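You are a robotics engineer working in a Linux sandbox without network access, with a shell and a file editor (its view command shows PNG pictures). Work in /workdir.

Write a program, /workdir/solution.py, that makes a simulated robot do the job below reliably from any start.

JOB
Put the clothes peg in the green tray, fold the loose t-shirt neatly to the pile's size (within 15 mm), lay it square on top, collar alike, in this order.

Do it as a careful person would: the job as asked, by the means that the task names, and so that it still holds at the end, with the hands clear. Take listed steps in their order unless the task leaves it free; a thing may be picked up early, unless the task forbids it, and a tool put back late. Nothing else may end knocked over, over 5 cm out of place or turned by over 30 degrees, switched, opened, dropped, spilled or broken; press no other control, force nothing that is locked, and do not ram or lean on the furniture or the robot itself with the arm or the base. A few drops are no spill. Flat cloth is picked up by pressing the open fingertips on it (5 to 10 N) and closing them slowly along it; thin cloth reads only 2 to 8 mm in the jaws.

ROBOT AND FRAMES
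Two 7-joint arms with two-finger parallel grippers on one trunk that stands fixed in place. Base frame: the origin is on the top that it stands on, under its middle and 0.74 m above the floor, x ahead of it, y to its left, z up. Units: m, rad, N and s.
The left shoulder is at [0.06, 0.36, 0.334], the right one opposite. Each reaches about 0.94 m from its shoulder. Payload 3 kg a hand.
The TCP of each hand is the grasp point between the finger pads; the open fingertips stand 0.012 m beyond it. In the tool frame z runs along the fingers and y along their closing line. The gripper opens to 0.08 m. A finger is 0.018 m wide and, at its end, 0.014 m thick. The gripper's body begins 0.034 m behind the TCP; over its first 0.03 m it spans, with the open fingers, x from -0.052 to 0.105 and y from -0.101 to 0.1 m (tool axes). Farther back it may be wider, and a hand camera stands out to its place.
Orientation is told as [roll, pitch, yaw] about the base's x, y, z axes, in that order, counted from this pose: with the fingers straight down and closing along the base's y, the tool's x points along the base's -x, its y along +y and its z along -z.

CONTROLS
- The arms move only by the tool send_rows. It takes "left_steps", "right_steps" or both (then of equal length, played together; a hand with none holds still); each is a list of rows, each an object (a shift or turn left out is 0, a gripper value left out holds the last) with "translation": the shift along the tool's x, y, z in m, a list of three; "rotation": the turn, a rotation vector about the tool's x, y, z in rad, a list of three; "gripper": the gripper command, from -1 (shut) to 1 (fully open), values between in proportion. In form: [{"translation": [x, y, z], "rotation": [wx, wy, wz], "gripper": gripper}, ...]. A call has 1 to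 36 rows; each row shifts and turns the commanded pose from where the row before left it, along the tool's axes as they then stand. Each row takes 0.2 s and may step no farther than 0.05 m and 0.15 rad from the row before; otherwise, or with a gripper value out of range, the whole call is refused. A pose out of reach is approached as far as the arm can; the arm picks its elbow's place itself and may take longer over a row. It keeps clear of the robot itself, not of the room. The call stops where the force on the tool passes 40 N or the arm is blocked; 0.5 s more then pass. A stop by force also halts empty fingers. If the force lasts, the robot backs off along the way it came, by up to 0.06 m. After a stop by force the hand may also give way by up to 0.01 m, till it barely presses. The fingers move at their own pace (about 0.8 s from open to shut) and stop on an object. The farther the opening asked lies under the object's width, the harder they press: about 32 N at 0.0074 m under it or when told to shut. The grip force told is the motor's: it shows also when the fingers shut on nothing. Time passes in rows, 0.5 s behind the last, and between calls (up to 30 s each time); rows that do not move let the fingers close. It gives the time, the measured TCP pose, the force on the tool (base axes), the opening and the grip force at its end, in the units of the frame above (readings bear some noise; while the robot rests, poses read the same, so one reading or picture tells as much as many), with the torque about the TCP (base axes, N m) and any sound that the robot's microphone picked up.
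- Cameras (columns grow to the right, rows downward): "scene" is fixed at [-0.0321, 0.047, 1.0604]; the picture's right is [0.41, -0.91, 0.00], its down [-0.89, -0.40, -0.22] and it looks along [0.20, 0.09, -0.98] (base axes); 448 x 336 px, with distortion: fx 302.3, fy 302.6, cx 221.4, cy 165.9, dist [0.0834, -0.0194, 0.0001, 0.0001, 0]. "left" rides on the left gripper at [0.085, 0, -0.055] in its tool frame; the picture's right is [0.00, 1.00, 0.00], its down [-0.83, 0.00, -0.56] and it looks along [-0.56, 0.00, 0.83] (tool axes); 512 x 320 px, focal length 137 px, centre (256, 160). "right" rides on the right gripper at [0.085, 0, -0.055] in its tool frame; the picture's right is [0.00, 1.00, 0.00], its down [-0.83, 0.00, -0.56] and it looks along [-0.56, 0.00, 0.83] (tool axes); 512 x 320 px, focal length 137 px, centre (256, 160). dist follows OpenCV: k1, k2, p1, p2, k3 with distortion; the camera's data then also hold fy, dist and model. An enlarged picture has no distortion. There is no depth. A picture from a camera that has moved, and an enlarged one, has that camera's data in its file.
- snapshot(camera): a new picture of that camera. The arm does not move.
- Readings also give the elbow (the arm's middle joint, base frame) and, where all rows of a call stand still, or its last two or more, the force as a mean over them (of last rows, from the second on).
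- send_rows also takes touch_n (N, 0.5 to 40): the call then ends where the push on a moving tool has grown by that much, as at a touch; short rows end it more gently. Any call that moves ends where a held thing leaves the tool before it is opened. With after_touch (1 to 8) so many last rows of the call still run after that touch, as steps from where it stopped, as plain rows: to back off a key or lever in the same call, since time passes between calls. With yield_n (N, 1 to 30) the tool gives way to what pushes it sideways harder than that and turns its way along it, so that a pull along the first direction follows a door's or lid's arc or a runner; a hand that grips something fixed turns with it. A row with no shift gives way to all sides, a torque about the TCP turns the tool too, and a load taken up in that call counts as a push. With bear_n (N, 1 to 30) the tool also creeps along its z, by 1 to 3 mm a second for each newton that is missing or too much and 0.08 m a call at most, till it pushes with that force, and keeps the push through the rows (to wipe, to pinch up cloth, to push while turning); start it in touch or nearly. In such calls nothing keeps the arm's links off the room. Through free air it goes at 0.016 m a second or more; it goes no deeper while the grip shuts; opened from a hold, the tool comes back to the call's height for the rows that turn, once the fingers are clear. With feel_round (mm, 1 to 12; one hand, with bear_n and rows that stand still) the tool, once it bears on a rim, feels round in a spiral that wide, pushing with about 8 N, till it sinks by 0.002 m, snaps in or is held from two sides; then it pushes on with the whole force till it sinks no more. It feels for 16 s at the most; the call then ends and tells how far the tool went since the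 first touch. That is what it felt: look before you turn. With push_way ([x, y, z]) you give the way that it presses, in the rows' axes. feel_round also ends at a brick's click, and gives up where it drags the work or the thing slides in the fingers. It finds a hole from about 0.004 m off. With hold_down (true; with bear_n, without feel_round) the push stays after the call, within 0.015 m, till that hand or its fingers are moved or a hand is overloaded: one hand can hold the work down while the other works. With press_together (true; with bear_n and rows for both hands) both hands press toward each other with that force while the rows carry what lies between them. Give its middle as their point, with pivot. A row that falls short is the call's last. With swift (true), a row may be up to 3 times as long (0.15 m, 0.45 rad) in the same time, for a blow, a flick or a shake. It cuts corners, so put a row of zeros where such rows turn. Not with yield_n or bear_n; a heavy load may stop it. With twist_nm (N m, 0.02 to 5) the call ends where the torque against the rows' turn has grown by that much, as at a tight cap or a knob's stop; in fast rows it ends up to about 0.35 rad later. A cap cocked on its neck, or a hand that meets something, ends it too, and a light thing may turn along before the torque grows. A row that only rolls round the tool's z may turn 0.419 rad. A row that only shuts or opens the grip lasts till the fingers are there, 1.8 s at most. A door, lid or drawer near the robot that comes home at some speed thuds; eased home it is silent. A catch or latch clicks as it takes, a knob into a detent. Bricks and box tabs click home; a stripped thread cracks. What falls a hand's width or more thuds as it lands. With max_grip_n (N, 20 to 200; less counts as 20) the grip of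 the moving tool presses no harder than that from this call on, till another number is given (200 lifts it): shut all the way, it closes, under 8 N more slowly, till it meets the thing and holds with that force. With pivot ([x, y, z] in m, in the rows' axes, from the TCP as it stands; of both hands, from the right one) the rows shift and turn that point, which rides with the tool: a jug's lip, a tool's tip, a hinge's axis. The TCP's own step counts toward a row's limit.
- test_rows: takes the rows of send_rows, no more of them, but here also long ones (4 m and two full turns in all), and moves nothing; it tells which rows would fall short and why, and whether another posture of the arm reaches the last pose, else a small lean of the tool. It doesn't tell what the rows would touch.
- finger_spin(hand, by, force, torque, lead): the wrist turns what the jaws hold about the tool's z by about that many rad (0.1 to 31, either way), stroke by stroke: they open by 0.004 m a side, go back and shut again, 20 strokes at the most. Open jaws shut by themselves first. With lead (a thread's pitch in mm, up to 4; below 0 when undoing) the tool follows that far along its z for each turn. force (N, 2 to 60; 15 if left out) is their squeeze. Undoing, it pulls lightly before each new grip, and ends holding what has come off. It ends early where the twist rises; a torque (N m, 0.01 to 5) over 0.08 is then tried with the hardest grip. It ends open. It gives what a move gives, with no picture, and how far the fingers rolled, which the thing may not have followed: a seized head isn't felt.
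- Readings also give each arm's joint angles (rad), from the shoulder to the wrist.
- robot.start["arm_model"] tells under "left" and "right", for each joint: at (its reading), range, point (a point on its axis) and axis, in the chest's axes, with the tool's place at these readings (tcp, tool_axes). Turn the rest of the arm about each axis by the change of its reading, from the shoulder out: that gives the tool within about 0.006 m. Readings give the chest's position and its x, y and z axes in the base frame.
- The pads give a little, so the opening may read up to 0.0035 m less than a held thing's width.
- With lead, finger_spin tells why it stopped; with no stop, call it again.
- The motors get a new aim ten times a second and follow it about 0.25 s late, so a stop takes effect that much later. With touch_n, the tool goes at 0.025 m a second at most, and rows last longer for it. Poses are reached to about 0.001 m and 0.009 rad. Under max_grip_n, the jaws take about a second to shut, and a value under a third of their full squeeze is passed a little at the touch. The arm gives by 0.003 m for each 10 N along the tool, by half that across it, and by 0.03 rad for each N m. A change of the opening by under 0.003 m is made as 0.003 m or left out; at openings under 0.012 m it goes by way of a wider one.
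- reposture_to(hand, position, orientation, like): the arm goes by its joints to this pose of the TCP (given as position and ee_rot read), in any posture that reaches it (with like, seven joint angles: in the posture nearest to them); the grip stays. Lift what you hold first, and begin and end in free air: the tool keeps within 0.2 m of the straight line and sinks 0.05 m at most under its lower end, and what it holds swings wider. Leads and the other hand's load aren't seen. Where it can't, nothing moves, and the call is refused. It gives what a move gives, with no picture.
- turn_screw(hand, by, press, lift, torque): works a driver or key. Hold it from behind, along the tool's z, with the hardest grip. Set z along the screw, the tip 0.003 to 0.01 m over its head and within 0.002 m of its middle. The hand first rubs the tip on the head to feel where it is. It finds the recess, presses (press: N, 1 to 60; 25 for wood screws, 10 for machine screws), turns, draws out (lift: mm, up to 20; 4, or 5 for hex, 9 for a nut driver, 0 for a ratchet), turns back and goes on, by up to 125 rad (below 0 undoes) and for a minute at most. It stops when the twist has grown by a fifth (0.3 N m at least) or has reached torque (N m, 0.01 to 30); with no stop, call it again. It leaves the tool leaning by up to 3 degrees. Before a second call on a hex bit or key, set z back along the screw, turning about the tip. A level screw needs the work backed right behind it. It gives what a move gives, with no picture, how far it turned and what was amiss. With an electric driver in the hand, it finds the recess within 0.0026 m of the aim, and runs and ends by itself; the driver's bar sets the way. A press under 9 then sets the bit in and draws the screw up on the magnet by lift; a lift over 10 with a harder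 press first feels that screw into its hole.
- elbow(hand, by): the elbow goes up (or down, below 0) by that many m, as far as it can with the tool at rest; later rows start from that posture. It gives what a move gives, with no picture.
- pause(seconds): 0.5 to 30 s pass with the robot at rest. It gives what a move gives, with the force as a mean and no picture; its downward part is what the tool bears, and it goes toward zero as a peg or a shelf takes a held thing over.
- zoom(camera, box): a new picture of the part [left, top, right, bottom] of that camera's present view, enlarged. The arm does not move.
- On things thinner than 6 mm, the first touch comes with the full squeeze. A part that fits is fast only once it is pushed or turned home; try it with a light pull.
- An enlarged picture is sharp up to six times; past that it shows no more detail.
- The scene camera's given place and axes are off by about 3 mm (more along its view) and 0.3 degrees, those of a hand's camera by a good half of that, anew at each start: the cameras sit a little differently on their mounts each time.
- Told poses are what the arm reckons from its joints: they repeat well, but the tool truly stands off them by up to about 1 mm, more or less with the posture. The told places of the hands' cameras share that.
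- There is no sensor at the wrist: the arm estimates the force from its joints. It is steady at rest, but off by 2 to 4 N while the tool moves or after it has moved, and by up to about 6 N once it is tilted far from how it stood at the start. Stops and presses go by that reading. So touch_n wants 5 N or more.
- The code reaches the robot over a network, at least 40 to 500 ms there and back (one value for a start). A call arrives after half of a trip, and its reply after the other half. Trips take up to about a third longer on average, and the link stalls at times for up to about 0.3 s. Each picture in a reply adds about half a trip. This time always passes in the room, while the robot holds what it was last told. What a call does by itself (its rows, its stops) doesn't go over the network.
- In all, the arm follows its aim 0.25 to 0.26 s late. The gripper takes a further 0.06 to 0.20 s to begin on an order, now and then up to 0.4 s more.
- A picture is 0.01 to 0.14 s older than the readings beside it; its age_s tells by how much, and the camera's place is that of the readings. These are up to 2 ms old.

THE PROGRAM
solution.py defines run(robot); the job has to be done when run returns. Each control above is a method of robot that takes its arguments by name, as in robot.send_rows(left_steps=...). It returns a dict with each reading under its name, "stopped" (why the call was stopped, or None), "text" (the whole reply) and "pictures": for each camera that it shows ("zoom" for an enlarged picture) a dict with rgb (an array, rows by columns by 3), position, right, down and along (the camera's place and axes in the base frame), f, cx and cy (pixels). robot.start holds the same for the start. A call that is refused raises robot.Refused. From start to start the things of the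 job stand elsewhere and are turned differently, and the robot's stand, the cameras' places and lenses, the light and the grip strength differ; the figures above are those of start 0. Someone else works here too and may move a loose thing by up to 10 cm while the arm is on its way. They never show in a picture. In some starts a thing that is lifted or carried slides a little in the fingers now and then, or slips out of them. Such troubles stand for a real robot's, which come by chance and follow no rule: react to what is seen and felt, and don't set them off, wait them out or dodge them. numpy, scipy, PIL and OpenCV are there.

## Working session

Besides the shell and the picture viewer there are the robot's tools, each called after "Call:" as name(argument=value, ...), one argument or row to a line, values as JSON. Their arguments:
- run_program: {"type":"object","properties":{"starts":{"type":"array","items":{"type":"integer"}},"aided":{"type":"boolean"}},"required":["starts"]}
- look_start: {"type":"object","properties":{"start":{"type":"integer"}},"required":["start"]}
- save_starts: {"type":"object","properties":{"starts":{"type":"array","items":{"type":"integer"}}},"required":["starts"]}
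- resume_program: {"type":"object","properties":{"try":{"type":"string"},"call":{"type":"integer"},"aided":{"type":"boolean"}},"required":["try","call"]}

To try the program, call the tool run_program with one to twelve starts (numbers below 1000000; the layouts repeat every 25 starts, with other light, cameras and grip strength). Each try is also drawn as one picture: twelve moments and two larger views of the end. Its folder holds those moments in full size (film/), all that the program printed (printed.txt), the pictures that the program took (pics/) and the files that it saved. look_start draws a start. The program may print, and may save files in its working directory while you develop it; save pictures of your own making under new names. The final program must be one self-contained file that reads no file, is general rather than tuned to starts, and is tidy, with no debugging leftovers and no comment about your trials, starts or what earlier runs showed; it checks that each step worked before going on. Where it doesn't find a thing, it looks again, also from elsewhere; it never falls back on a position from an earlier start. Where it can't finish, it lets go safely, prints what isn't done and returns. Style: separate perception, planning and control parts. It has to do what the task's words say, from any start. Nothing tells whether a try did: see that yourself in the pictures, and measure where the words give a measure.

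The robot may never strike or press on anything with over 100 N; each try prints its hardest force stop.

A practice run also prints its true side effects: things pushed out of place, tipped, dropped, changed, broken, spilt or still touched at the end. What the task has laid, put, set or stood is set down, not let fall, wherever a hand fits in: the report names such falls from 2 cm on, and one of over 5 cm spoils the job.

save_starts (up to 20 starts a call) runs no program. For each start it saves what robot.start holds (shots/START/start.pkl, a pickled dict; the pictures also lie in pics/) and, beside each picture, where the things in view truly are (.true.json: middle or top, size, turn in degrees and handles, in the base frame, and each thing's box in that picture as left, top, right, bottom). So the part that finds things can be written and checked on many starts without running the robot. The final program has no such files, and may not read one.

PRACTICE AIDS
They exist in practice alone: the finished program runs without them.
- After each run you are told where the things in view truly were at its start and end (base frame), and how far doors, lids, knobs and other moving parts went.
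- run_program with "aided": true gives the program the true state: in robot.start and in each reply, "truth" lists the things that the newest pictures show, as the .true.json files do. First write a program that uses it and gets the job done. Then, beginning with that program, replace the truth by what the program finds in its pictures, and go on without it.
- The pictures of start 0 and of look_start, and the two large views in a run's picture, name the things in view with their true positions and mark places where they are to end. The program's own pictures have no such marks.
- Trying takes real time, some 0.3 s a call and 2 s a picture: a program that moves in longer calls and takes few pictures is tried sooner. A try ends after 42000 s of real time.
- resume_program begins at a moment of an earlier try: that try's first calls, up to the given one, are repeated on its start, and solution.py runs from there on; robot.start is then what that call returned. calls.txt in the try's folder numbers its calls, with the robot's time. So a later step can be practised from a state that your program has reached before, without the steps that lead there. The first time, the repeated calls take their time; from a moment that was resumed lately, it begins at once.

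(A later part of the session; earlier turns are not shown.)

```bash
cd /workdir; wc -l src/*; cat src/70_job.py
```

```text
   95 src/10_geom.py
  228 src/20_see.py
  138 src/30_cloth.py
  308 src/40_arm.py
  426 src/50_plan.py
  231 src/60_control.py
  294 src/70_job.py
 1720 total


# ================================================================ the job

class Job:
    def __init__(self, robot):
        chest = np.array(robot.start["chest position"])
        self.planner = ArmPlanner({hand: Arm(hand, robot.start["arm_model"][hand], chest) for hand in HANDS}, None)
        self.robot, self.hands = robot, Hands(robot, self.planner)
        self.undone = ["put the peg in the tray", "fold the t-shirt", "lay it on the pile"]
        self.shirt_spot = self.work_spot = None

    @property
    def room(self):
        return self.planner.room

    def do(self):
        self.survey()
        self.put_peg_in_tray()
        del self.undone[0]
        self.make_room()
        package = self.fold_shirt()
        del self.undone[0]
        self.stack(package)
        del self.undone[0]

    def attempt(self, step, *arguments):
        """Runs a step. If it goes wrong, sets down what is held and returns None."""
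        try:
            return step(*arguments)
        except Trouble:
            self.hands.set_down(self.work_spot)
            return None

    # ---------------------------------------------------------------- finding things

    def look_round(self):
        """Pictures to all sides, taken by rolling the wrists where they are."""
        pictures = []
        for roll in (1.3, -0.8, -2.9, -0.8):
            self.hands.play({hand: [self.hands.pose(hand) - [0, 0, 0, 0, 0, self.planner.arms[hand].sense * (roll - joints[6])]]
                             for hand, joints in self.hands.joints().items()})
            if len(pictures) < 6:
                pictures += [self.hands.call("snapshot", camera=hand)["pictures"][hand] for hand in HANDS]
        return pictures

    def search_spots(self):
        """Places from which the table in reach can be searched."""
        spots = area_points(Box(self.room.table.centre, self.room.table.angle, self.room.table.size - 0.4), 0.3)
        spots = spots[np.max([self.room.ease(hand, spots) for hand in HANDS], 0) > -0.05]
        return list(spots[np.argsort(dist(spots, (0.35, 0.0)))])

    def survey(self):
        pictures = list(self.robot.start["pictures"].values()) + self.look_round()
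        further = None
        while True:
            survey = Survey(pictures)
            table = survey.table()
            tray_spot, spots = survey.tray_spot(table), survey.cloth_spots(table)
            rough = Box(np.mean(spots or [WORK_AREA.centre], 0), 0.0, (0.2, 0.2), PILE_HEIGHT)
            self.planner.room = Room(table, rough, rough, [])
            if tray_spot is not None and len(spots) == 2 and self.identify(table, tray_spot, spots, pictures):
                return
            further = self.search_spots() if further is None else further
            if not further:
                raise Trouble("the tray, the pile and the loose t-shirt were not all found")
            pictures.append(self.hands.look(further.pop(0), 0.4))

    def identify(self, table, tray_spot, spots, pictures):
        """Looks closely at the tray and at the two patches of cloth, of which the squarer one is the pile."""
        pictures += [self.hands.look(spot, 0.26) for spot in (*spots, tray_spot)]
        tray = find_tray(pictures[-1], tray_spot)
        boxes = [find_pile(picture, spot) for picture, spot in zip(pictures[-3:], spots)]
        which = int(boxes[1][1] > boxes[0][1])
        pile, fill = boxes[which]
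        if tray is None or fill < 0.83:
            return False
        self.shirt_spot = spots[1 - which]
        known = [(tray.centre, 0.09), (pile.centre, 0.17), (self.shirt_spot, 0.17)]
        self.planner.room = Room(table, pile, tray, Survey(pictures).other_things(table, known))
        self.work_spot = spread_places(self.room, False).best()[0][0].world([0.16, 0])
        return True

    def see_shirt(self, radius=0.31, z=0.004):
        """The loose shirt, whole if that can be."""
        cloth, spots = None, [self.shirt_spot, *self.search_spots()]
        for tries in range(len(spots)):
            spot = cloth.centre if cloth else spots[tries]
            cloth = find_cloth(self.hands.look(spot, radius + 0.04 * tries), spot, self.room, z)
            if cloth and (cloth.whole or tries >= 2):
                self.shirt_spot = cloth.centre
                return cloth
        raise Trouble("the loose t-shirt was not found")

    def see_pile(self, spot, height=PILE_HEIGHT):
        """Finds the pile again, whose size and whose collar's end are known."""
        old = self.room.pile
        for radius in (0.22, 0.3, 0.36):
            box, fill = find_pile(self.hands.look(spot, radius), spot, height)
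            if fill > 0.75:
                self.room.pile = Box(box.centre, old.angle + wrap(box.angle - old.angle, math.pi / 2), old.size, old.height)
                return box
        raise Trouble("the pile was not found again")

    # ---------------------------------------------------------------- the peg

    def peg_in(self, picture, spot, size):
        free = lambda points: (np.minimum(self.room.fixed_gap(points), self.room.pile.gap(points)) > 0.005) & (
            self.room.table.gap(points) < -0.01)
        return find_peg(picture, around(spot, size), free)

    def peg_is_in_tray(self):
        picture = self.hands.look(self.room.tray.centre, 0.17)
        tray = self.room.tray = find_tray(picture, self.room.tray.centre) or self.room.tray
        peg = find_peg(picture, around(tray.centre, 0.25), lambda points: tray.gap(points) < -0.01, 0.004)
        return peg is not None and tray.gap(peg.corners()).max() < 0.004

    def put_peg_in_tray(self):
        for spot in 2 * [self.shirt_spot, self.work_spot, *self.search_spots()]:
            peg = self.peg_in(self.hands.look(spot, 0.36), spot, 0.75)
            if peg and self.attempt(self.carry_peg, peg) and self.peg_is_in_tray():
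                return
        if not self.peg_is_in_tray():
            raise Trouble("the peg was not found or could not be moved")

    def carry_peg(self, peg):
        hands = self.hands
        for _ in range(4):
            move, route, idle = self.planner.choose(peg_moves(self.planner, peg, self.room.tray), enough=0.004)
            (hand, path), aimed = next(iter(route.items())), peg
            hands.hover(route, idle)
            picture = hands.picture(hand, aimed.centre, 0.15)
            peg = self.peg_in(picture, aimed.centre, 0.14) or self.peg_in(picture, aimed.centre, 0.32)
            if peg is None:
                return False
            if dist(peg.centre, aimed.centre) < 0.012 and abs(wrap(peg.angle - aimed.angle, math.pi)) < 0.2:
                break
        path[:3, :2] += peg.centre - aimed.centre
        if not hands.descend({hand: path[1]}, 0.034, touch_n=12) or hands.shut([hand]) or hands.opening(hand) > 0.025:
            hands.set_opening([hand], 0.04)
            raise Trouble("the fingers got no hold of the peg")
        hands.carry({hand: path[2:4]}, [RIGID, LOW], move.step)
        old = self.room.tray
        self.room.tray = find_tray(hands.picture(hand, old.centre, 0.2), old.centre) or old
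        path[3:, :2] += self.room.tray.centre - old.centre
        path[3:, 5] += np.clip(wrap(self.room.tray.angle - old.angle, math.pi), -0.5, 0.5)
        hands.carry({hand: [raised(path[4], path[4, 2] + 0.04)]}, [RIGID], move.step)
        hands.play({hand: [path[4]]}, step=0.01, touch_n=6)
        hands.let_go(move, route)
        return True

    # ---------------------------------------------------------------- the pile

    def slide_pile(self, goal, cloth, load=0.0):
        """Pushes the pile to a place, looking after each push. Returns whether it is there."""
        for _ in range(6):
            pile = self.room.pile
            stops = dist(pile.centre, goal) > 0.015 and push_ways(self.room, pile.centre, goal, cloth)
            if not stops:
                break
            most = 1.5 * dist(pile.centre, stops[0])
            turn = np.clip(wrap(self.room.pile_home.angle - pile.angle), -most, most)
            self.room.pile = Box(pile.centre, pile.angle, pile.size)
            try:
                self.hands.push(push_moves(pile, stops[0], turn, load > 0))
            finally:
                self.room.pile = pile
            self.see_pile(stops[0], PILE_HEIGHT + load)
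        return dist(self.room.pile.centre, goal) < 0.03

    def make_room(self):
        cloth = self.see_shirt(0.26)
        outside = lambda points: -cloth.depth(points)
        self.slide_pile(parking_spot(self.room, outside), outside)

    # ---------------------------------------------------------------- spreading the shirt

    def hang_and_spread(self, cloth, tries):
        """Lets the shirt hang from a corner, takes its lowest point with the other hand and lays it out between them."""
        spread, _ = spread_places(self.room).best()[0]
        order = sorted(HANDS, key=lambda hand: -dist(SHOULDER[hand], self.room.pile_home.centre))
        frames = {hand: hang_places(self.room, hand, spread.centre).best()[0][0] for hand in order}
        corners = sorted(cloth.corners(2.7), key=lambda corner: 0.02 * corner.angle - dist(corner.point, cloth.centre))
        corners = corners[tries // 2 % len(corners):] + corners
        turns = (0.0, math.pi / 2)[::1 if tries % 2 == 0 else -1]
        moves = (hang_move(hand, pinch_pose(corner, turn=turn), frames[hand]) for corner in corners for hand in order
                 for turn in turns if self.room.ease(hand, corner.point) > -0.06)
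        holder, = self.hands.handle(moves, keep=True, enough=0.0)
        frame, taker = frames[holder], OTHER[holder]
        spot = frame.world([0.06, 0])
        tail = find_cloth(self.hands.look(spot, 0.19, holder), spot, self.room)
        if tail is None:
            raise Trouble("the t-shirt did not hang from the hand")
        held = self.hands.pose(holder)
        tip = tail_corner(tail, direction(frame.angle))
        moves = [Move({taker: [pinch_pose(tip, 0.014, turn=turn)]}, [PINCHING]) for turn in (0.0, math.pi / 2)]
        self.hands.handle(moves, keep=True, staying=self.hands.joints([holder]))
        span = dist(tip.point, held[:2]) + held[2] - 0.03
        move = spread_move({hand: self.hands.pose(hand) for hand in HANDS}, span, spread)
        self.hands.lay_held(move)
        self.shirt_spot = spread.world([0.2, 0])
        return [path[-1, :2] for path in move.paths.values()]

    def spread_by(self, corners):
        """Takes two corners of the lying shirt and lays it out between them."""
        places = spread_places(self.room).best(3)
        span = dist(corners[0].point, corners[1].point) + 0.02
        pairs = sorted(itertools.permutations(corners), key=lambda two: -self.room.pair_ease(two[0].point, two[1].point))
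        self.hands.handle(spread_move({hand: pinch_pose(corner, 0.014, turn=turn) for hand, corner in zip(HANDS, pairs[0])},
                                      span, frame) for turn in (0.0, math.pi / 2) for frame, _ in places)
        self.shirt_spot = places[0][0].world([0.2, 0])
        return True

    def lay_by_hem(self, hem, face_up):
        """Lays the shirt face down by its hem where it can be folded, or else where the hands can change corners."""
        inward, options = unit(left_of(hem[1] - hem[0])), []
        for (left, right), side in ((hem, 1), (hem[::-1], -1)):
            side = -side if face_up else side
            ease = self.room.pair_ease(left + 0.015 * unit(right - left), right + 0.015 * unit(left - right))
            options += [(min(ease + 0.03, margin), left, right, frame, side) for frame, margin in flat_places(self.room, side).best(3)]
        options = sorted([option for option in options if option[0] > -0.012], key=lambda option: -round(option[0], 2))
        final = bool(options)
        if not final:
            left, right = max((hem, hem[::-1]), key=lambda two: self.room.pair_ease(*two))
            options = sorted([(margin, left, right, frame, side) for side in (1, -1)
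                              for frame, margin in swap_places(self.room, side).best(2)], key=lambda option: -option[0])
        route = self.hands.handle(hem_move(left, right, inward, frame, side) for _, left, right, frame, side in options)
        self.shirt_spot = np.mean([path[[-5, -2], :2] for path in route.values()], (0, 1))
        return "laid" if final else "turned"

    def lay_flat(self):
        """Works the shirt till it lies flat and face down. Returns its shape."""
        state, hangs, by_hem, held = None, 0, 0, None
        for _ in range(16):
            cloth = self.see_shirt()
            hem = cloth.hem()
            if hem and state == "laid" and not cloth.shows_print:
                shape = spread_shape(cloth, hem)
                if lies_flat(shape, 0.012):
                    return shape
            if hem and by_hem < 4:
                by_hem, held = by_hem + 1, None
                state = self.attempt(self.lay_by_hem, hem, cloth.shows_print)
            elif held:
                state, held = self.attempt(self.spread_by, sleeve_tips(cloth, held)), None
            else:
                state, hangs, by_hem, held = None, hangs + 1, 0, self.attempt(self.hang_and_spread, cloth, hangs)
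        raise Trouble("the t-shirt could not be laid flat")

    # ---------------------------------------------------------------- folding and stacking

    def fold_shirt(self):
        length, width = self.room.pile.size
        shape = self.lay_flat()
        half = width / 2 - 0.002
        self.hands.handle(side_fold_moves(shape, 1, (half, half - 0.003)))
        shape = Shape(self.see_shirt(0.29), shape.frame.centre, shape.frame.angle)
        lines = [np.clip(shape.edge(1, *part).mean() - width + extra, -half - 0.012, -half + 0.012)
                 for part, extra in (((0.03, 0.15), 0.002), ((0.27, 0.36), 0.005))]
        self.hands.handle(side_fold_moves(shape, -1, lines))
        self.shirt_spot = shape.at(SHIRT_LENGTH / 2, 0)
        shape = Shape(self.see_shirt(0.26, 0.008), shape.frame.centre, shape.frame.angle).centred(0.03, 0.36)
        self.hands.handle(cross_fold_moves(shape, length + 0.004))
        self.shirt_spot = shape.at(0.09, 0)
        return Shape(self.see_shirt(0.2, 0.012), shape.frame.centre, shape.frame.angle).centred(0.04, 0.18)

    def stack(self, package):
        outside, side = lambda points: -package.cloth.depth(points), self.room.stacking_side()
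        parked, best = self.room.pile, (-1.0, None)
        for spot in itertools.islice(stacking_spots(self.room, outside), 25):
            self.room.pile = moved(parked, spot)
            spare = self.planner.route({}, paths_of(bars_over(self.room.pile, side * 0.078)), [LEANING] * 4, 0.4)[1]
            best = max(best, (spare, tuple(spot)))
            if spare > (0.004 if dist(spot, self.room.pile_home.centre) < 0.025 else 0.01):
                break
        self.room.pile = parked
        self.slide_pile(np.array(best[1]), outside)
        self.hands.handle([stack_move(package, self.room.pile, side)])
        self.see_pile(self.room.pile.centre, PILE_HEIGHT + 0.03)
        if dist(self.room.pile.centre, self.room.pile_home.centre) > 0.03:
            self.slide_pile(self.room.pile_home.centre, no_cloth, 0.03)

    def finish(self):
        if self.room:
            self.hands.set_down(self.work_spot)


def run(robot):
    job = Job(robot)
    try:
        job.do()
    except (Trouble, robot.Refused) as trouble:
        print(f"Not done: {', '.join(job.undone)} ({trouble}).")
    job.finish()
```

```bash
cd /workdir; cat src/60_control.py
```

```text
# ================================================================ control

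PINCH_OPENING, CLEAR_HEIGHT = 0.026, 0.2


class Hands:
    """Moves the two arms; every move is rehearsed first and checked afterwards."""

    def __init__(self, robot, planner):
        self.robot, self.planner, self.reading = robot, planner, robot.start

    def call(self, control, **arguments):
        reply = getattr(self.robot, control)(**arguments)
        if "left_position" in reply:
            self.reading = reply
        return reply

    def joints(self, hands=HANDS):
        return {hand: np.array(self.reading[hand + "_joint angles"]) for hand in hands}

    def pose(self, hand):
        now = np.r_[self.reading[hand + "_position"], self.reading[hand + "_ee_rot"]]
        now[5] = self.planner.arms[hand].yaw_of(self.joints()[hand], now[5])
        return now

    def opening(self, hand):
        return self.reading[hand + "_gripper_width"]

    def force(self, hand):
        return np.array(self.reading[hand + "_force"])

    def holds(self, hand):
        return self.reading[hand + "_grasp_force"] > 4 and self.opening(hand) > 0.0007

    def play(self, paths, step=0.045, opening=None, **options):
        """Sends rows through the waypoints. Returns whether the hands got to the last one."""
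        paths = {hand: np.vstack([self.pose(hand), path]) for hand, path in paths.items()}
        counts, rows = steps_needed(paths.values(), step, 0.105), {}
        grip = {} if opening is None else {"gripper": 2 * opening / FULL_OPENING - 1}
        tracks = {hand: cut(path, counts) for hand, path in paths.items()}
        for hand, track in tracks.items():
            axes = tool_axes(track[:, 3:])
            shifts = np.einsum("nji,nj->ni", axes[:-1], np.diff(track[:, :3], axis=0))
            turns = Rotation.from_matrix(axes[:-1].swapaxes(1, 2) @ axes[1:]).as_rotvec()
            rows[hand] = [{"translation": s.tolist(), "rotation": t.tolist(), **grip} for s, t in zip(shifts, turns)]
        for first in range(0, counts.sum(), 36):
            last = min(first + 36, counts.sum())
            reply = self.call("send_rows", **{hand + "_steps": r[first:last] for hand, r in rows.items()}, **options)
            if reply["stopped"] or any(dist(self.pose(hand)[:3], tracks[hand][last, :3]) > 0.012 for hand in rows):
                return False
        return True

    def move(self, paths, slack, least=-0.02, **options):
        """Like play, after bending the hands' angles so that the arms stay clear."""
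        paths = {hand: [self.pose(hand), *path] for hand, path in paths.items()}
        route, spare = self.planner.route(self.joints(), paths, [RIGID, *slack])
        if spare < least:
            raise NoRoom("there is no room for the arms to make a move")
        return self.play({hand: path[1:] for hand, path in route.items()}, **options)

    def set_opening(self, hands, *openings):
        rows = [{"gripper": 2 * opening / FULL_OPENING - 1} for opening in openings]
        self.call("send_rows", **{hand + "_steps": rows for hand in hands})

    def reposture(self, hand, posture):
        goal = self.planner.arms[hand].pose_at(posture)
        try:
            self.call("reposture_to", hand=hand, position=goal[:3].tolist(), orientation=wrap(goal[3:]).tolist(),
                      like=posture.tolist())
        except self.robot.Refused:
            return False
        return np.abs(self.joints()[hand] - posture).max() < 0.5 and dist(self.pose(hand)[:3], goal[:3]) < 0.02

    def swing(self, hand, posture):
        """Takes one arm to a posture by its joints or, where the robot finds that too narrow, by rows along that way."""
        if self.reposture(hand, posture):
            return True
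        path = self.planner.swing_path(hand, self.joints()[hand], posture)
        track = cut(np.array([[self.pose(hand), *path]]), [2] * len(path))
        spare = self.planner.rehearse(self.joints(), {hand: track})[0]
        return (spare - np.minimum(spare[0] - 0.004, 0)).min() > -0.008 and self.play({hand: path})

    def go_to(self, goals):
        """Brings the arms into the given postures through free air; draws them back first where no way is free."""
        barred, leasts = [], [0.0, -0.004, -0.012, -0.02]
        while leasts and len(barred) < 12:
            swings = self.planner.transit(self.joints(), goals, barred, leasts[0])
            if swings is None:
                del leasts[0]
                for hand in goals:
                    self.draw_back(hand, max(self.pose(hand)[2], 0.28), 0.09)
                continue
            for hand, posture in swings:
                before = np.concatenate(list(self.joints().values()))
                if not self.swing(hand, posture):
                    barred.append((hand, before, posture))
                    break
            else:
                return
        raise NoRoom("the arms found no free way")

    def draw_back(self, hand, height, wanted):
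        path = self.planner.way_out(self.joints(), hand, self.pose(hand), height, wanted)
        path = path[dist(path, self.pose(hand)) > 0.005]
        if len(path):
            self.play({hand: path})

    def rise(self, hands=HANDS):
        for hand in hands:
            if self.pose(hand)[2] < CLEAR_HEIGHT - 0.03:
                self.draw_back(hand, CLEAR_HEIGHT, COMFORT)

    def picture(self, hand, spot, radius):
        """A sharp picture of a round part of the table from where the hand is."""
        wide = self.call("snapshot", camera=hand)["pictures"][hand]
        box = window(wide, spot, radius)
        return self.call("zoom", camera=hand, box=box)["pictures"]["zoom"] if box else wide

    def look(self, spot, radius, holder=None):
        """Brings a free hand over a spot, the other one out of the way unless it is the holder, and takes a picture."""
        free = [hand for hand in HANDS if hand != holder]
        staying = self.joints([holder] if holder else [])
        hand, posture = self.planner.viewpoint(spot, min(0.03 + 1.45 * radius, 0.48), free, staying)
        self.rise(free)
        self.go_to({**{other: self.planner.park(other, spot) for other in free}, hand: posture})
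        return self.picture(hand, spot, radius)

    def hover(self, route, idle):
        """Brings the hands to the first waypoints of a route and the idle arms to their postures."""
        self.rise(list(route) + [hand for hand in idle if not self.holds(hand)])
        free = {hand: posture for hand, posture in idle.items() if not self.holds(hand)}
        self.go_to({**free, **{hand: self.planner.arms[hand].posture(path[0]) for hand, path in route.items()}})
        for hand, path in route.items():
            path[:, 5] += 2 * math.pi * round((self.pose(hand)[5] - path[0, 5]) / (2 * math.pi))

    def descend(self, goals, opening, **options):
        return (self.play({hand: [raised(goal, goal[2] + 0.04)] for hand, goal in goals.items()}, opening=opening)
                and self.play({hand: [goal] for hand, goal in goals.items()}, step=0.015, **options))

    def shut(self, hands):
        """Closes the fingers slowly. Returns the hands that hold nothing."""
        openings = np.linspace(self.opening(hands[0]), 0, 5)[1:]
        rows = [{"translation": [0, 0, 1e-4], "gripper": 2 * opening / FULL_OPENING - 1} for opening in openings]
        self.call("send_rows", **{hand + "_steps": rows + [{"gripper": -1}] for hand in hands})
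        return [hand for hand in hands if not self.holds(hand)]

    def pinch(self, route):
        """Presses the open fingertips on the cloth at the route's second waypoints and closes them along it."""
        goals = {hand: raised(path[1], path[1, 2] + tip_rise(path[1, 4])) for hand, path in route.items()}
        if not self.descend(goals, PINCH_OPENING):
            raise Trouble("the fingers did not get down to the shirt")
        empty = self.shut(list(goals))
        if empty:
            self.play({hand: [raised(goals[hand], goals[hand][2] + 0.012)] for hand in empty})
            self.set_opening(empty, 0.042)
            self.play({hand: [raised(goals[hand], goals[hand][2] - 0.002)] for hand in empty}, step=0.008)
            if self.shut(empty):
                raise Trouble("the fingers got no hold of the shirt")

    def carry(self, paths, step):
        if not self.play(paths, step=step) or not all(self.holds(hand) for hand in paths):
            raise Trouble("what was carried did not get to its place")

    def let_go(self, move, route):
        """Opens a little, slides the fingers off what they held and lifts them to the route's last waypoints."""
        self.set_opening(list(route), move.release)
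        if move.wipe.any():
            self.play({hand: [path[-2]] for hand, path in route.items()}, step=0.015)
        self.play({hand: [raised(self.pose(hand), self.pose(hand)[2] + 0.04), path[-1]] for hand, path in route.items()})

    def take(self, moves, **choice):
        """Takes hold of the cloth for one of the moves. Returns that move and its route."""
        move, route, idle = self.planner.choose(moves, **choice)
        self.hover(route, idle)
        self.pinch(route)
        return move, route

    def refit(self, move, route=None):
        """The route of a move whose hold has been taken, fitted to how the arms really stand."""
        paths, slack = move.in_full()
        if route:
            paths = {hand: np.c_[path[:, :3], route[hand][:, 3:]] for hand, path in paths.items()}
        paths = {hand: np.vstack([self.pose(hand), path[2:]]) for hand, path in paths.items()}
        slack = np.array([RIGID, *slack[2:]]) * (0.3 if route else 1.0)
        route, spare = self.planner.route(self.joints(), paths, slack)
        if spare < -0.015:
            raise NoRoom("there is no room for the arms to make a move")
        return {hand: path[1:] for hand, path in route.items()}

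    def lay(self, move, route=None):
        """Goes on with a move whose hold has been taken, and lets go."""
        route = self.refit(move, route)
        self.carry({hand: path[:-2] for hand, path in route.items()}, move.step)
        self.let_go(move, route)

    def handle(self, moves):
        """Makes one of the moves with the cloth from taking hold to letting go. Returns that move."""
        move, route = self.take(moves)
        self.lay(move, route)
        return move

    def push(self, moves):
        _, route, idle = self.planner.choose(moves)
        self.hover(route, idle)
        if self.descend({hand: path[1] for hand, path in route.items()}, 0.075, touch_n=12):
            self.play({hand: path[2:-2] for hand, path in route.items()}, step=0.02)
        self.rise()

    def set_down(self, spot):
        """Lowers whatever the hands still hold, near a spot if it hangs high, then opens and lifts them."""
        holders = [hand for hand in HANDS if self.holds(hand)]
        for hand in HANDS:
            if hand not in holders:
                self.set_opening([hand], 0.035)
                self.rise([hand])
        high = [hand for hand in holders if self.pose(hand)[2] > 0.06]
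        try:
            if len(high) == 1 and self.pose(high[0])[2] > 0.16:
                self.go_to({OTHER[high[0]]: self.planner.park(OTHER[high[0]], spot)})
                now = self.pose(high[0])
                self.move({high[0]: [pose(spot, now[2], now[5]), pose(spot, 0.1, now[5])]}, [ALOFT, ALOFT])
            if high:
                self.move({hand: [pose(self.pose(hand)[:2], self.planner.room.level(self.pose(hand)[:2]) + 0.035,
                                       self.pose(hand)[5])] for hand in high}, [LEANING])
        except NoRoom:
            pass
        if holders:
            self.set_opening(holders, 0.035)
        self.rise()
```

```bash
cd /workdir; cat src/50_plan.py
```

```text
# ================================================================ planning: the room and where things can go

SHIRT_EDGE = np.array([(0, 0.159), (0.08, 0.159), (0.16, 0.159), (0.25, 0.2), (0.33, 0.24), (0.385, 0.15), (0.41, 0.09),
                       (0.43, 0.04), (0, 0.055), (0.12, 0.06), (0.22, 0.1), (0.32, 0.06), (0.32, 0.15)])
SPREAD_EDGE = np.array([(0, 0.16), (0.08, 0.16), (0.16, 0.17), (0.25, 0.21), (0.33, 0.24), (0.36, 0.15), (0.38, 0.05),
                        (0, 0.055), (0.12, 0.06), (0.22, 0.1)])
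HEM_INSET, SIDE_INSET = 0.010, 0.017
SPREAD_SPAN, SPREAD_DEPTH, HANG_DRAG = 0.45, 0.33, 0.32


def both_sides(points):
    return np.r_[points, points * [1, -1]]


def area_points(box, spacing=0.04):
    grid = np.meshgrid(*[np.linspace(-s / 2, s / 2, math.ceil(s / spacing) + 1) for s in box.size])
    return box.world(np.stack(grid, -1).reshape(-1, 2))


def moved(box, centre):
    return Box(centre, box.angle, box.size, box.height)


class Room:
    """The table and what stands on it. The wall runs behind the long edge that is farther from the pile."""

    def __init__(self, table, pile, tray, others):
        if table.size[1] > table.size[0]:
            table = Box(table.centre, table.angle + math.pi / 2, table.size[::-1])
        if table.local(pile.centre)[1] > 0:
            table = Box(table.centre, table.angle + math.pi, table.size)
        self.table, self.pile, self.pile_home, self.tray, self.others = table, pile, pile, tray, others

    def things(self):
        return [self.pile, self.tray, *self.others]

    def level(self, point):
        return max([thing.height for thing in self.things() if thing.gap(point) < 0.02], default=0.0)

    def wall_gap(self, points):
        """Distance from the wall, which is set back a little over the table's length."""
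        local = self.table.local(points)
        inside = self.table.size[0] / 2 - 0.03 - np.abs(local[..., 0])
        before = self.table.size[1] / 2 - 0.015 - local[..., 1]
        jamb = np.hypot(np.maximum(inside, 0), np.maximum(before, 0)) + np.minimum(np.maximum(inside, before), 0)
        return np.minimum(before + 0.095, jamb)

    def fixed_gap(self, points):
        """Distance from everything on the table but the pile."""
        gaps = [dist(points, base) - BASE_RADIUS for base in SHOULDER.values()] + [dist(points, POST_FOOT) - POST_RADIUS]
        return np.min(gaps + [thing.gap(points) for thing in [self.tray, *self.others]], 0)

    def ease(self, hand, points):
        """A rule of thumb for how far (m) points lie inside the area in which a hand can pinch."""
        reach = dist(points, SHOULDER[hand])
        return np.min([reach - 0.2, 0.8 - reach, dist(points, SHOULDER[OTHER[hand]]) - 0.2, dist(points, POST_FOOT) - 0.125,
                       self.wall_gap(points) - 0.11, points[..., 0] - 0.04, *[t.gap(points) - 0.08 for t in self.others]], 0)

    def pair_ease(self, left, right):
        """The same for both hands at once, whose arms must not cross."""
        gaps, sides = [], []
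        for point, start, end in ((left, SHOULDER["right"], right), (right, SHOULDER["left"], left)):
            arm = end - start
            share = np.clip(((point - start) * arm).sum(-1) / (arm * arm).sum(-1), 0, 1)
            gaps.append(dist(point, start + share[..., None] * arm))
            sides.append((left_of(arm) * (point - start)).sum(-1))
        apart = np.where((sides[0] < 0) & (sides[1] > 0), -1, 1) * np.minimum(*gaps)
        return np.min([self.ease("left", left), self.ease("right", right), (apart - 0.03) / 2], 0)

    def stacking_side(self):
        """On which side of the shirt's axis the left hand has to be to lay it on the pile."""
        return 1 if direction(self.pile_home.angle - math.pi / 2)[1] > 0 else -1


class Placements:
    """All ways to put a frame on the table before the robot, thinned out by one demand after another."""

    def __init__(self, room, step, turn):
        grid = np.meshgrid(np.arange(0.04, 0.72, step), np.arange(-0.5, 0.5, step), np.radians(np.arange(0, 360, turn)))
        self.room, self.origin, self.angle = room, np.stack(grid[:2], -1).reshape(-1, 2), grid[2].ravel()
        self.least, self.total = np.full(len(self.angle), 1.0), np.zeros(len(self.angle))
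        self.demand(-room.table.gap(self.origin))

    def at(self, along, across):
        way = direction(self.angle)
        return self.origin + along * way + across * left_of(way)

    def demand(self, margin):
        self.least, self.total = np.minimum(self.least, margin), self.total + np.minimum(margin, 0.06)
        self.keep(self.least >= min(-0.025, self.least.max() - 0.02))

    def keep(self, chosen):
        self.origin, self.angle, self.least, self.total = (a[chosen] for a in (self.origin, self.angle, self.least, self.total))

    def pair(self, along, across):
        """Ease with the left hand at that place and the right hand at its mirror image."""
        return self.room.pair_ease(self.at(along, across), self.at(along, -across))

    def clear(self, points, with_pile):
        """Demands that points lie free of other things."""
        self.keep(np.argsort(-self.score())[:6000])
        cover = np.stack([self.at(*point) for point in points], 1)
        self.demand(self.room.fixed_gap(cover).min(1) + 0.005)
        if with_pile:
            self.demand(self.room.pile.gap(np.stack([self.at(*point) for point in points], 1)).min(1))

    def score(self):
        return self.least + 0.007 * self.total

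    def best(self, count=1):
        """The best frames that differ from each other, each with its least margin."""
        score, chosen = self.score(), []
        while len(chosen) < count and score.max() > -1:
            i = score.argmax()
            chosen.append((Box(self.origin[i], self.angle[i], (0, 0)), self.least[i]))
            score[dist(self.origin, self.origin[i]) + 0.2 * np.abs(wrap(self.angle - self.angle[i])) < 0.035] = -1
        return chosen


def flat_places(room, side, with_pile=True):
    """Where the shirt can be laid by its hem, the left hand on the given side, and then be folded and taken away."""
    places, corner = Placements(room, 0.0125, 5), BODY_WIDTH / 2 - 0.01
    places.demand(places.pair(0.017, side * corner))
    places.demand(places.pair(0.4, side * corner) + 0.03)
    places.demand(places.pair(0.22, room.stacking_side() * 0.08))
    for sign in (1, -1):
        for point in ((0.017, sign * corner), (0.3, sign * 0.205), (0.385, sign * 0.074)):
            places.demand(-room.table.gap(places.at(*point)))
        ends = [(places.at(0.017, sign * a), places.at(0.3, sign * b)) for a, b in ((corner, 0.205), (0.04, -0.015))]
        places.demand(np.max([np.min([room.pair_ease(*two[::order]) for two in ends], 0) for order in (1, -1)], 0))
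    places.demand(np.max([np.minimum(places.pair(0.385, s * 0.074), places.pair(0.04, s * 0.074)) for s in (1, -1)], 0))
    places.clear(both_sides(SHIRT_EDGE), with_pile)
    return places


def swap_places(room, side):
    """Where the shirt can be laid by its hem so that the hands can change corners."""
    places, corner = Placements(room, 0.02, 10), BODY_WIDTH / 2 - 0.01
    for sign in (1, -1):
        places.demand(places.pair(0.017, sign * corner))
        places.demand(-room.table.gap(places.at(0, sign * corner)) - 0.01)
        places.demand(0.03 - room.table.gap(places.at(0.35, sign * corner)))
    places.demand(places.pair(0.4, side * corner) + 0.03)
    places.clear(both_sides(SHIRT_EDGE * [1, 0.85]), True)
    return places


def spread_places(room, with_pile=True):
    """Where the shirt can be laid by two far corners so that its trailing end can be taken up next."""
    places = Placements(room, 0.02, 10)
    side = lambda: np.sign(direction(places.angle)[:, :1] + 1e-6)
    places.demand(places.pair(SPREAD_DEPTH, side() * SPREAD_SPAN / 2) + 0.01)
    places.demand(places.pair(0.02, side() * 0.15))
    places.demand(places.pair(-0.05, side() * SPREAD_SPAN / 2) + 0.045)
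    for sign in (1, -1):
        places.demand(-room.table.gap(places.at(0, sign * 0.16)) - 0.01)
        places.demand(-room.table.gap(places.at(SPREAD_DEPTH, sign * SPREAD_SPAN / 2)) - 0.005)
    places.clear(both_sides(SPREAD_EDGE), with_pile)
    return places


def hang_places(room, holder, near):
    """Where one hand can let the shirt's lowest point touch down and draw it out, for the other hand to take."""
    places = Placements(room, 0.02, 10)
    places.demand(room.ease(holder, places.origin) - 0.01)
    for tail in ((0.0, 0.0), (0.1, 0.04), (0.1, -0.04)):
        hands = {holder: places.at(HANG_DRAG, 0), OTHER[holder]: places.at(*tail)}
        places.demand(room.pair_ease(**hands))
        places.demand(-room.table.gap(places.at(*tail)) - 0.04)
    towards = unit(SHOULDER[holder] - SHOULDER[OTHER[holder]])
    places.demand(0.1 * direction(places.angle) @ towards - 0.01)
    places.clear(both_sides(np.array([(-0.05, 0.04), (0.03, 0.09), (0.11, 0.1), (0.2, 0.1)])), True)
    places.least = np.minimum(places.least, 0.05) - 0.05 * dist(places.at(0.19, 0), near)
    return places


# ================================================================ planning: sliding the pile

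MOST_SLANT, FINGER_REACH = 0.45, 0.009


def pushed_side(pile, shift):
    """For shifts of the pile: the heading of the side that is pushed and the middle of the fingers, from its centre."""
    quarter = np.round(wrap(heading(shift) - pile.angle) / (math.pi / 2))
    angle, depth = pile.angle + quarter * math.pi / 2, pile.size[quarter.astype(int) % 2] / 2
    slant = wrap(heading(shift) - angle)
    way = direction(angle)
    return angle, slant, -(depth + FINGER_REACH)[..., None] * way - (0.7 * depth * np.tan(slant))[..., None] * left_of(way)


def push_margin(room, starts, ends, cloth):
    """Room to spare (m) for straight pushes of the pile; cloth gives the distance of points from the loose shirt."""
    starts, ends = np.broadcast_arrays(starts, ends)
    angle, slant, contact = pushed_side(room.pile, ends - starts)
    way, body = direction(angle), area_points(moved(room.pile, (0, 0)), 0.06)
    fingers = np.stack([contact - 0.012 * way + across * left_of(way) for across in (-0.05, 0.05)], -2)
    gap = lambda points: np.minimum(room.fixed_gap(points), cloth(points) + 0.01).min(-1)
    at_rest = np.minimum(gap(starts[..., None, :] + body), 0.01)
    margins = [0.1 * (MOST_SLANT - np.abs(slant)), -room.table.gap(ends) - 0.105,
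               np.max([np.min([np.minimum(room.ease(hand, at + contact), dist(at + contact, SHOULDER[hand]) - 0.29)
                               for at in (starts, ends)], 0) for hand in HANDS], 0)]
    for share in np.linspace(0, 1, 6):
        centres = (starts + share * (ends - starts))[..., None, :]
        margins += [gap(centres + body) - at_rest + 0.002, gap(centres + fingers) - 0.012]
    return np.where(dist(starts, ends) < 0.004, 1.0, np.min(margins, 0))


def pile_spots(room):
    grid = np.meshgrid(np.linspace(-0.3, 0.3, 31), np.linspace(-0.12, 0.12, 13))
    return room.pile_home.centre + np.stack(grid, -1).reshape(-1, 2) @ turn_2d(room.table.angle).T


def push_ways(room, start, goal, cloth):
    """The stops of the shortest way, of one or two pushes, by which the pile gets from start to goal; or None."""
    if push_margin(room, start, goal, cloth) > 0:
        return [goal]
    offsets = np.stack(np.meshgrid(*[np.arange(-0.2, 0.201, 0.02)] * 2), -1).reshape(-1, 2)
    vias = (start + goal) / 2 + offsets @ turn_2d(room.pile.angle).T
    margin = np.minimum(push_margin(room, start, vias, cloth), push_margin(room, vias, goal, cloth))
    cost = dist(vias, start) + dist(vias, goal) - 4 * np.minimum(margin, 0.02) + 10 * (margin <= 0)
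    return [vias[cost.argmin()], goal] if margin.max() > 0 else None


def parking_spot(room, cloth):
    """Where the pile leaves enough room to spread and fold the shirt, as near its home as can be."""
    spots, scores = pile_spots(room), []
    for places, edge in ((flat_places(room, room.stacking_side(), False), SHIRT_EDGE), (spread_places(room, False), SPREAD_EDGE)):
        places.keep(np.argsort(-places.least)[:250])
        cover = np.stack([places.at(*point) for point in both_sides(edge)], 1)
        scores.append([np.minimum(places.least, moved(room.pile, s).gap(cover).min(1) - 0.012).max() for s in spots])
    away = dist(spots, room.pile.centre)
    worth = np.minimum(scores, 0.03).T @ [1, 0.5] - 0.02 * away - 0.004 * (away > 0.015)
    for spot in spots[np.argsort(-worth)[:60]]:
        if push_ways(room, room.pile.centre, spot, cloth) and push_ways(room, spot, room.pile_home.centre, no_cloth):
            return spot
    return room.pile.centre


def no_cloth(points):
    return np.ones(points.shape[:-1])


def stacking_spots(room, cloth):
    """Places for the pile at which both hands may reach over it and from which it can go home, the best first."""
    spots, home = pile_spots(room), room.pile_home.centre
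    way = direction(room.pile.angle)
    aside = -room.stacking_side() * 0.08 * left_of(way)
    ease = np.min([room.pair_ease(spots + a * way + aside, spots + a * way - aside) for a in (0.1, -0.1)], 0)
    away = dist(spots, home)
    worth = np.minimum(ease, 0.0) - 0.25 * away + (away < 0.025) + (away < 0.005)
    for spot in spots[np.argsort(-worth)[:80]]:
        if push_ways(room, room.pile.centre, spot, cloth) and (dist(spot, home) < 0.03 or push_ways(room, spot, home, no_cloth)):
            yield spot


# ================================================================ planning: moves

HOVER, PINCH_HEIGHT = 0.115, 0.015


class Move:
    """Waypoints of one hand or both from taking hold to letting go, how far each may be bent, and how to let go."""

    def __init__(self, paths, slack, step=0.035, release=0.02, wipe=(0.0, 0.0), twist=0.7, either_way=True):
        self.paths, self.slack = {hand: np.array(path) for hand, path in paths.items()}, list(slack)
        self.step, self.release, self.wipe, self.twist, self.either_way = step, release, np.array(wipe), twist, either_way

    def in_full(self):
        """The paths from free air, where two hands keep well apart, over the wipe after letting go, back to free air."""
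        paths = {}
        for hand, path in self.paths.items():
            wiped = path[-1] + np.r_[self.wipe, 0, 0, 0, 0]
            ends = np.array([path[0], wiped]) + [0, 0, HOVER, 0, 0, 0]
            if len(self.paths) == 2:
                apart = (path - self.paths[OTHER[hand]])[[0, -1], :2]
                ends[:, :2] += unit(apart) * np.maximum(0.24 - dist(apart, 0), 0)[:, None] / 2
            paths[hand] = np.vstack([ends[0], path, wiped, ends[1]])
        return paths, [LOW, *self.slack, self.slack[-1], LOW]


def bar(left, right, z):
    """The line between the two hands: its middle, height, heading from right to left, and half its length."""
    return np.r_[(left + right) / 2, z, math.pi / 2 + wrap(heading(left - right) - math.pi / 2), dist(left, right) / 2]


def bar_in(frame, along, across, z):
    """The bar with the left hand at that place in a frame and the right hand at its mirror image."""
    return bar(frame.world([along, across]), frame.world([along, -across]), z)


def paths_of(bars):
    """Waypoints of both hands for a series of bars; the fingers close across the bar."""
    return {hand: [pose(b[:2] + sign * b[4] * direction(b[3]), b[2], b[3]) for b in bars]
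            for hand, sign in zip(HANDS, (1, -1))}


def lift_to(start, goal, lean=(0.0, 0.0)):
    """Bars that rise from start to the height of goal and turn over to it."""
    first = start + np.r_[lean, 0.5 * (goal[2] - start[2]), 0, 0]
    top = np.r_[0.75 * first[:2] + 0.25 * goal[:2], goal[2], start[3], (start[4] + goal[4]) / 2]
    legs = math.ceil(abs(goal[3] - start[3]) / 0.5 + 1e-6)
    return [first, *np.linspace(top, goal, legs + 1)]


def pinch_pose(corner, inset=0.018, z=PINCH_HEIGHT, turn=0.0):
    return pose(corner.point + inset * corner.inward, z, heading(corner.inward) + turn)


def hang_move(hand, grip, frame):
    """Lifts the shirt by one point till it hangs free, then draws it out on the table with its lowest point last."""
    yaw = grip[5] + wrap(frame.angle - grip[5], math.pi)
    stops = [(0.0, 0.58), (0.0, 0.52), (HANG_DRAG, 0.22)]
    path = [grip, raised(grip, 0.3)] + [pose(frame.world([along, 0]), z, yaw) for along, z in stops]
    return Move({hand: path}, [PINCHING, ALOFT, ALOFT, ALOFT, ALOFT], step=0.045)


def spread_move(grips, span, frame):
    """Draws two held points apart in the air and lays what hangs between them on the table."""
    across = np.sign(math.cos(frame.angle) + 1e-6) * min(span, SPREAD_SPAN) / 2
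    stops = [(-0.06, 0.44), (-0.06, 0.33), (SPREAD_DEPTH - 0.05, 0.07), (SPREAD_DEPTH, 0.025)]
    lay = [bar_in(frame, along, across, z) for along, z in stops]
    start = bar(grips["left"][:2], grips["right"][:2], np.mean([grip[2] for grip in grips.values()]))
    lift = lift_to(start, lay[0])
    paths = {hand: np.array(path) for hand, path in paths_of([start, *lift, *lay[1:]]).items()}
    for hand, path in paths.items():
        twist = wrap(grips[hand][5] - start[3], math.pi)
        path[:, 5] += grips[hand][5] - start[3] - twist
        path[1, 5] += twist / 2
        path[0] = grips[hand]
    return Move(paths, [PINCHING] + [ALOFT] * (len(lift) + 1) + [LOW, SETTING_DOWN], step=0.04, release=0.035,
                wipe=0.03 * direction(frame.angle))


def hem_move(left, right, inward, frame, side):
    """Lifts the shirt by the corners of its hem and lays it down collar first, with the hem at the frame's origin."""
    grips = [a + SIDE_INSET * unit(b - a) + HEM_INSET * inward for a, b in ((left, right), (right, left))]
    across = side * (BODY_WIDTH / 2 - SIDE_INSET)
    stops = [(0.445, 0.47), (0.435, 0.43), (0.085, 0.1), (0.0, 0.022)]
    lay = [bar_in(frame, 0.015 + along, across, z) for along, z in stops]
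    start = bar(*grips, PINCH_HEIGHT)
    lift = lift_to(start, lay[0], 0.1 * inward)
    return Move(paths_of([start, *lift, *lay[1:]]), [PINCHING] + [ALOFT] * (len(lift) + 1) + [LOW, SETTING_DOWN],
                step=0.04, release=0.018, wipe=-0.035 * direction(frame.angle))


def fold_arc(grip, goal, yaw, z_start, z_end, steepness):
    rise = steepness * dist(grip, goal) / 2
    heights = [z_start, 0.02 + 0.6 * rise, 0.022 + rise, max(0.022 + 0.55 * rise, z_end + 0.01), z_end]
    return [pose(grip + share * (goal - grip), z, yaw) for share, z in zip((0, 0.15, 0.5, 0.85, 1), heights)]


def fold_moves(arcs, wipe):
    """A fold along two arcs, for either sharing of them between the hands."""
    return [Move(dict(zip(HANDS, arcs[::order])), [PINCHING, LOW, LOW, LOW, SETTING_DOWN], step=0.03, wipe=wipe)
            for order in (1, -1)]


def side_fold_moves(shape, side, lines):
    """Folds one side with its sleeve over a line that lies that far across at the hem and at the sleeve."""
    sleeve = side * shape.edge(side, 0.29, 0.32).mean()
    along = 0.305 if sleeve > BODY_WIDTH / 2 + 0.02 else 0.33
    outer = side * min(side * shape.edge(side, along - 0.01, along + 0.01).mean() - 0.014, 0.205)
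    hem = shape.edge(side, 0.015, 0.04).mean() - side * HEM_INSET
    grips = [(shape.end(-1, hem - side * 0.02, hem).mean() + SIDE_INSET, hem), (along, outer)]
    arcs = [fold_arc(shape.at(a, c), shape.at(a, 2 * line - c), shape.frame.angle, z_start, z_end, 0.85)
            for (a, c), line, z_start, z_end in zip(grips, lines, (PINCH_HEIGHT, 0.016), (0.028, 0.034))]
    return fold_moves(arcs, -side * 0.02 * left_of(direction(shape.frame.angle)))


def cross_fold_moves(shape, length):
    """Folds the collar's end of a strip over onto the hem's end, so that the upper part gets the given length."""
    neck = shape.neck()[0]
    along, line = neck - 0.045, neck - length
    upper, lower = ((shape.edge(1, *part).mean() + shape.edge(-1, *part).mean()) / 2
                    for part in ((along - 0.1, along - 0.02), (0.02, 0.12)))
    arcs = [fold_arc(shape.at(along, upper + across), shape.at(2 * line - along, lower + across),
                     shape.frame.angle + math.pi / 2, 0.017, 0.042, 0.9) for across in (0.072, -0.072)]
    return fold_moves(arcs, -0.04 * direction(shape.frame.angle))


def bars_over(pile, across):
    onto = Box(pile.centre, pile.angle + math.pi, (0, 0))
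    return [bar_in(onto, along, across, z) for along, z in ((-0.1, 0.32), (-0.085, 0.27), (0.02, 0.2), (pile.size[0] / 2 - 0.027, 0.075))]


def stack_move(shape, pile, side):
    """Lifts the folded shirt by its fold and lays it on the pile, collar first."""
    fold = np.median(shape.end(1, -0.07, 0.07))
    across = side * ((shape.edge(1, fold - 0.05, fold - 0.02) - shape.edge(-1, fold - 0.05, fold - 0.02)).mean() / 2 - 0.018)
    start, lay = bar_in(shape.frame, fold - 0.015, across, 0.018), bars_over(pile, across)
    lift = lift_to(start, lay[0], -0.06 * direction(shape.frame.angle))
    return Move(paths_of([start, *lift, *lay[1:]]), [PINCHING] + [LEANING] * (len(lift) + 3), step=0.03, release=0.025,
                twist=0.4)


def push_moves(pile, goal, turn, loaded):
    """Slides the pile with the open fingers of either hand. Under a load, the hand leans back to clear it."""
    angle, _, contact = pushed_side(pile, goal - pile.centre)
    way, yaw = direction(angle), float(angle) + math.pi
    stops = [(pile.centre + contact - 0.014 * way, yaw), (goal + turn_2d(turn) @ contact, yaw + turn)]
    stops.append((stops[1][0] - 0.015 * way, yaw + turn))
    leans = (0.4,) if loaded else (0.0, 0.4)
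    return [Move({hand: [pose(xy, 0.018, y, lean) for xy, y in stops]}, [(0.0, 0.1, 0.0)] * 3,
                 twist=0.0, either_way=not lean)
            for lean in leans for hand in sorted(HANDS, key=lambda hand: dist(SHOULDER[hand], goal))]


def peg_moves(planner, peg, tray):
    """Takes the peg across its middle and sets it down along the tray, leaning no more than the room demands."""
    options = []
    for hand, roll, pitch, turn, skew in itertools.product(HANDS, (0, 0.2, -0.2), np.linspace(-0.6, 0.6, 7),
                                                           np.add.outer((0, math.pi), (0, 0.3, -0.3, 0.55, -0.55)).ravel(),
                                                           (0, 0.4, -0.4)):
        z = 0.0145 + tip_rise(pitch) + 0.03 * abs(roll)
        sweep = wrap(heading(tray.centre - SHOULDER[hand]) - heading(peg.centre - SHOULDER[hand]))
        yaw = peg.angle + turn
        end = yaw + sweep + wrap(tray.angle + skew - yaw - sweep, math.pi)
        path = [pose(peg.centre, z, yaw, pitch, roll), pose(peg.centre, 0.13, yaw, pitch, roll),
                pose(tray.centre, 0.2, end, pitch, roll), pose(tray.centre, z + 0.006, end, pitch, roll)]
        options.append((hand, path, 0.03 * abs(roll) + 0.012 * (abs(pitch) + abs(wrap(turn, math.pi)) + abs(skew))))
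    worth = np.concatenate([np.minimum(planner.standing_spare(hand, [o[1][::3] for o in options if o[0] == hand]).min(-1), 0.02)
                            for hand in HANDS]) - [o[2] for o in options]
    return (Move({options[i][0]: options[i][1]}, [RIGID, LOW, LOW, (0.1, 0.15, 0.1)], step=0.045, release=0.028,
                 twist=0.0, either_way=False) for i in np.argsort(-worth))
```

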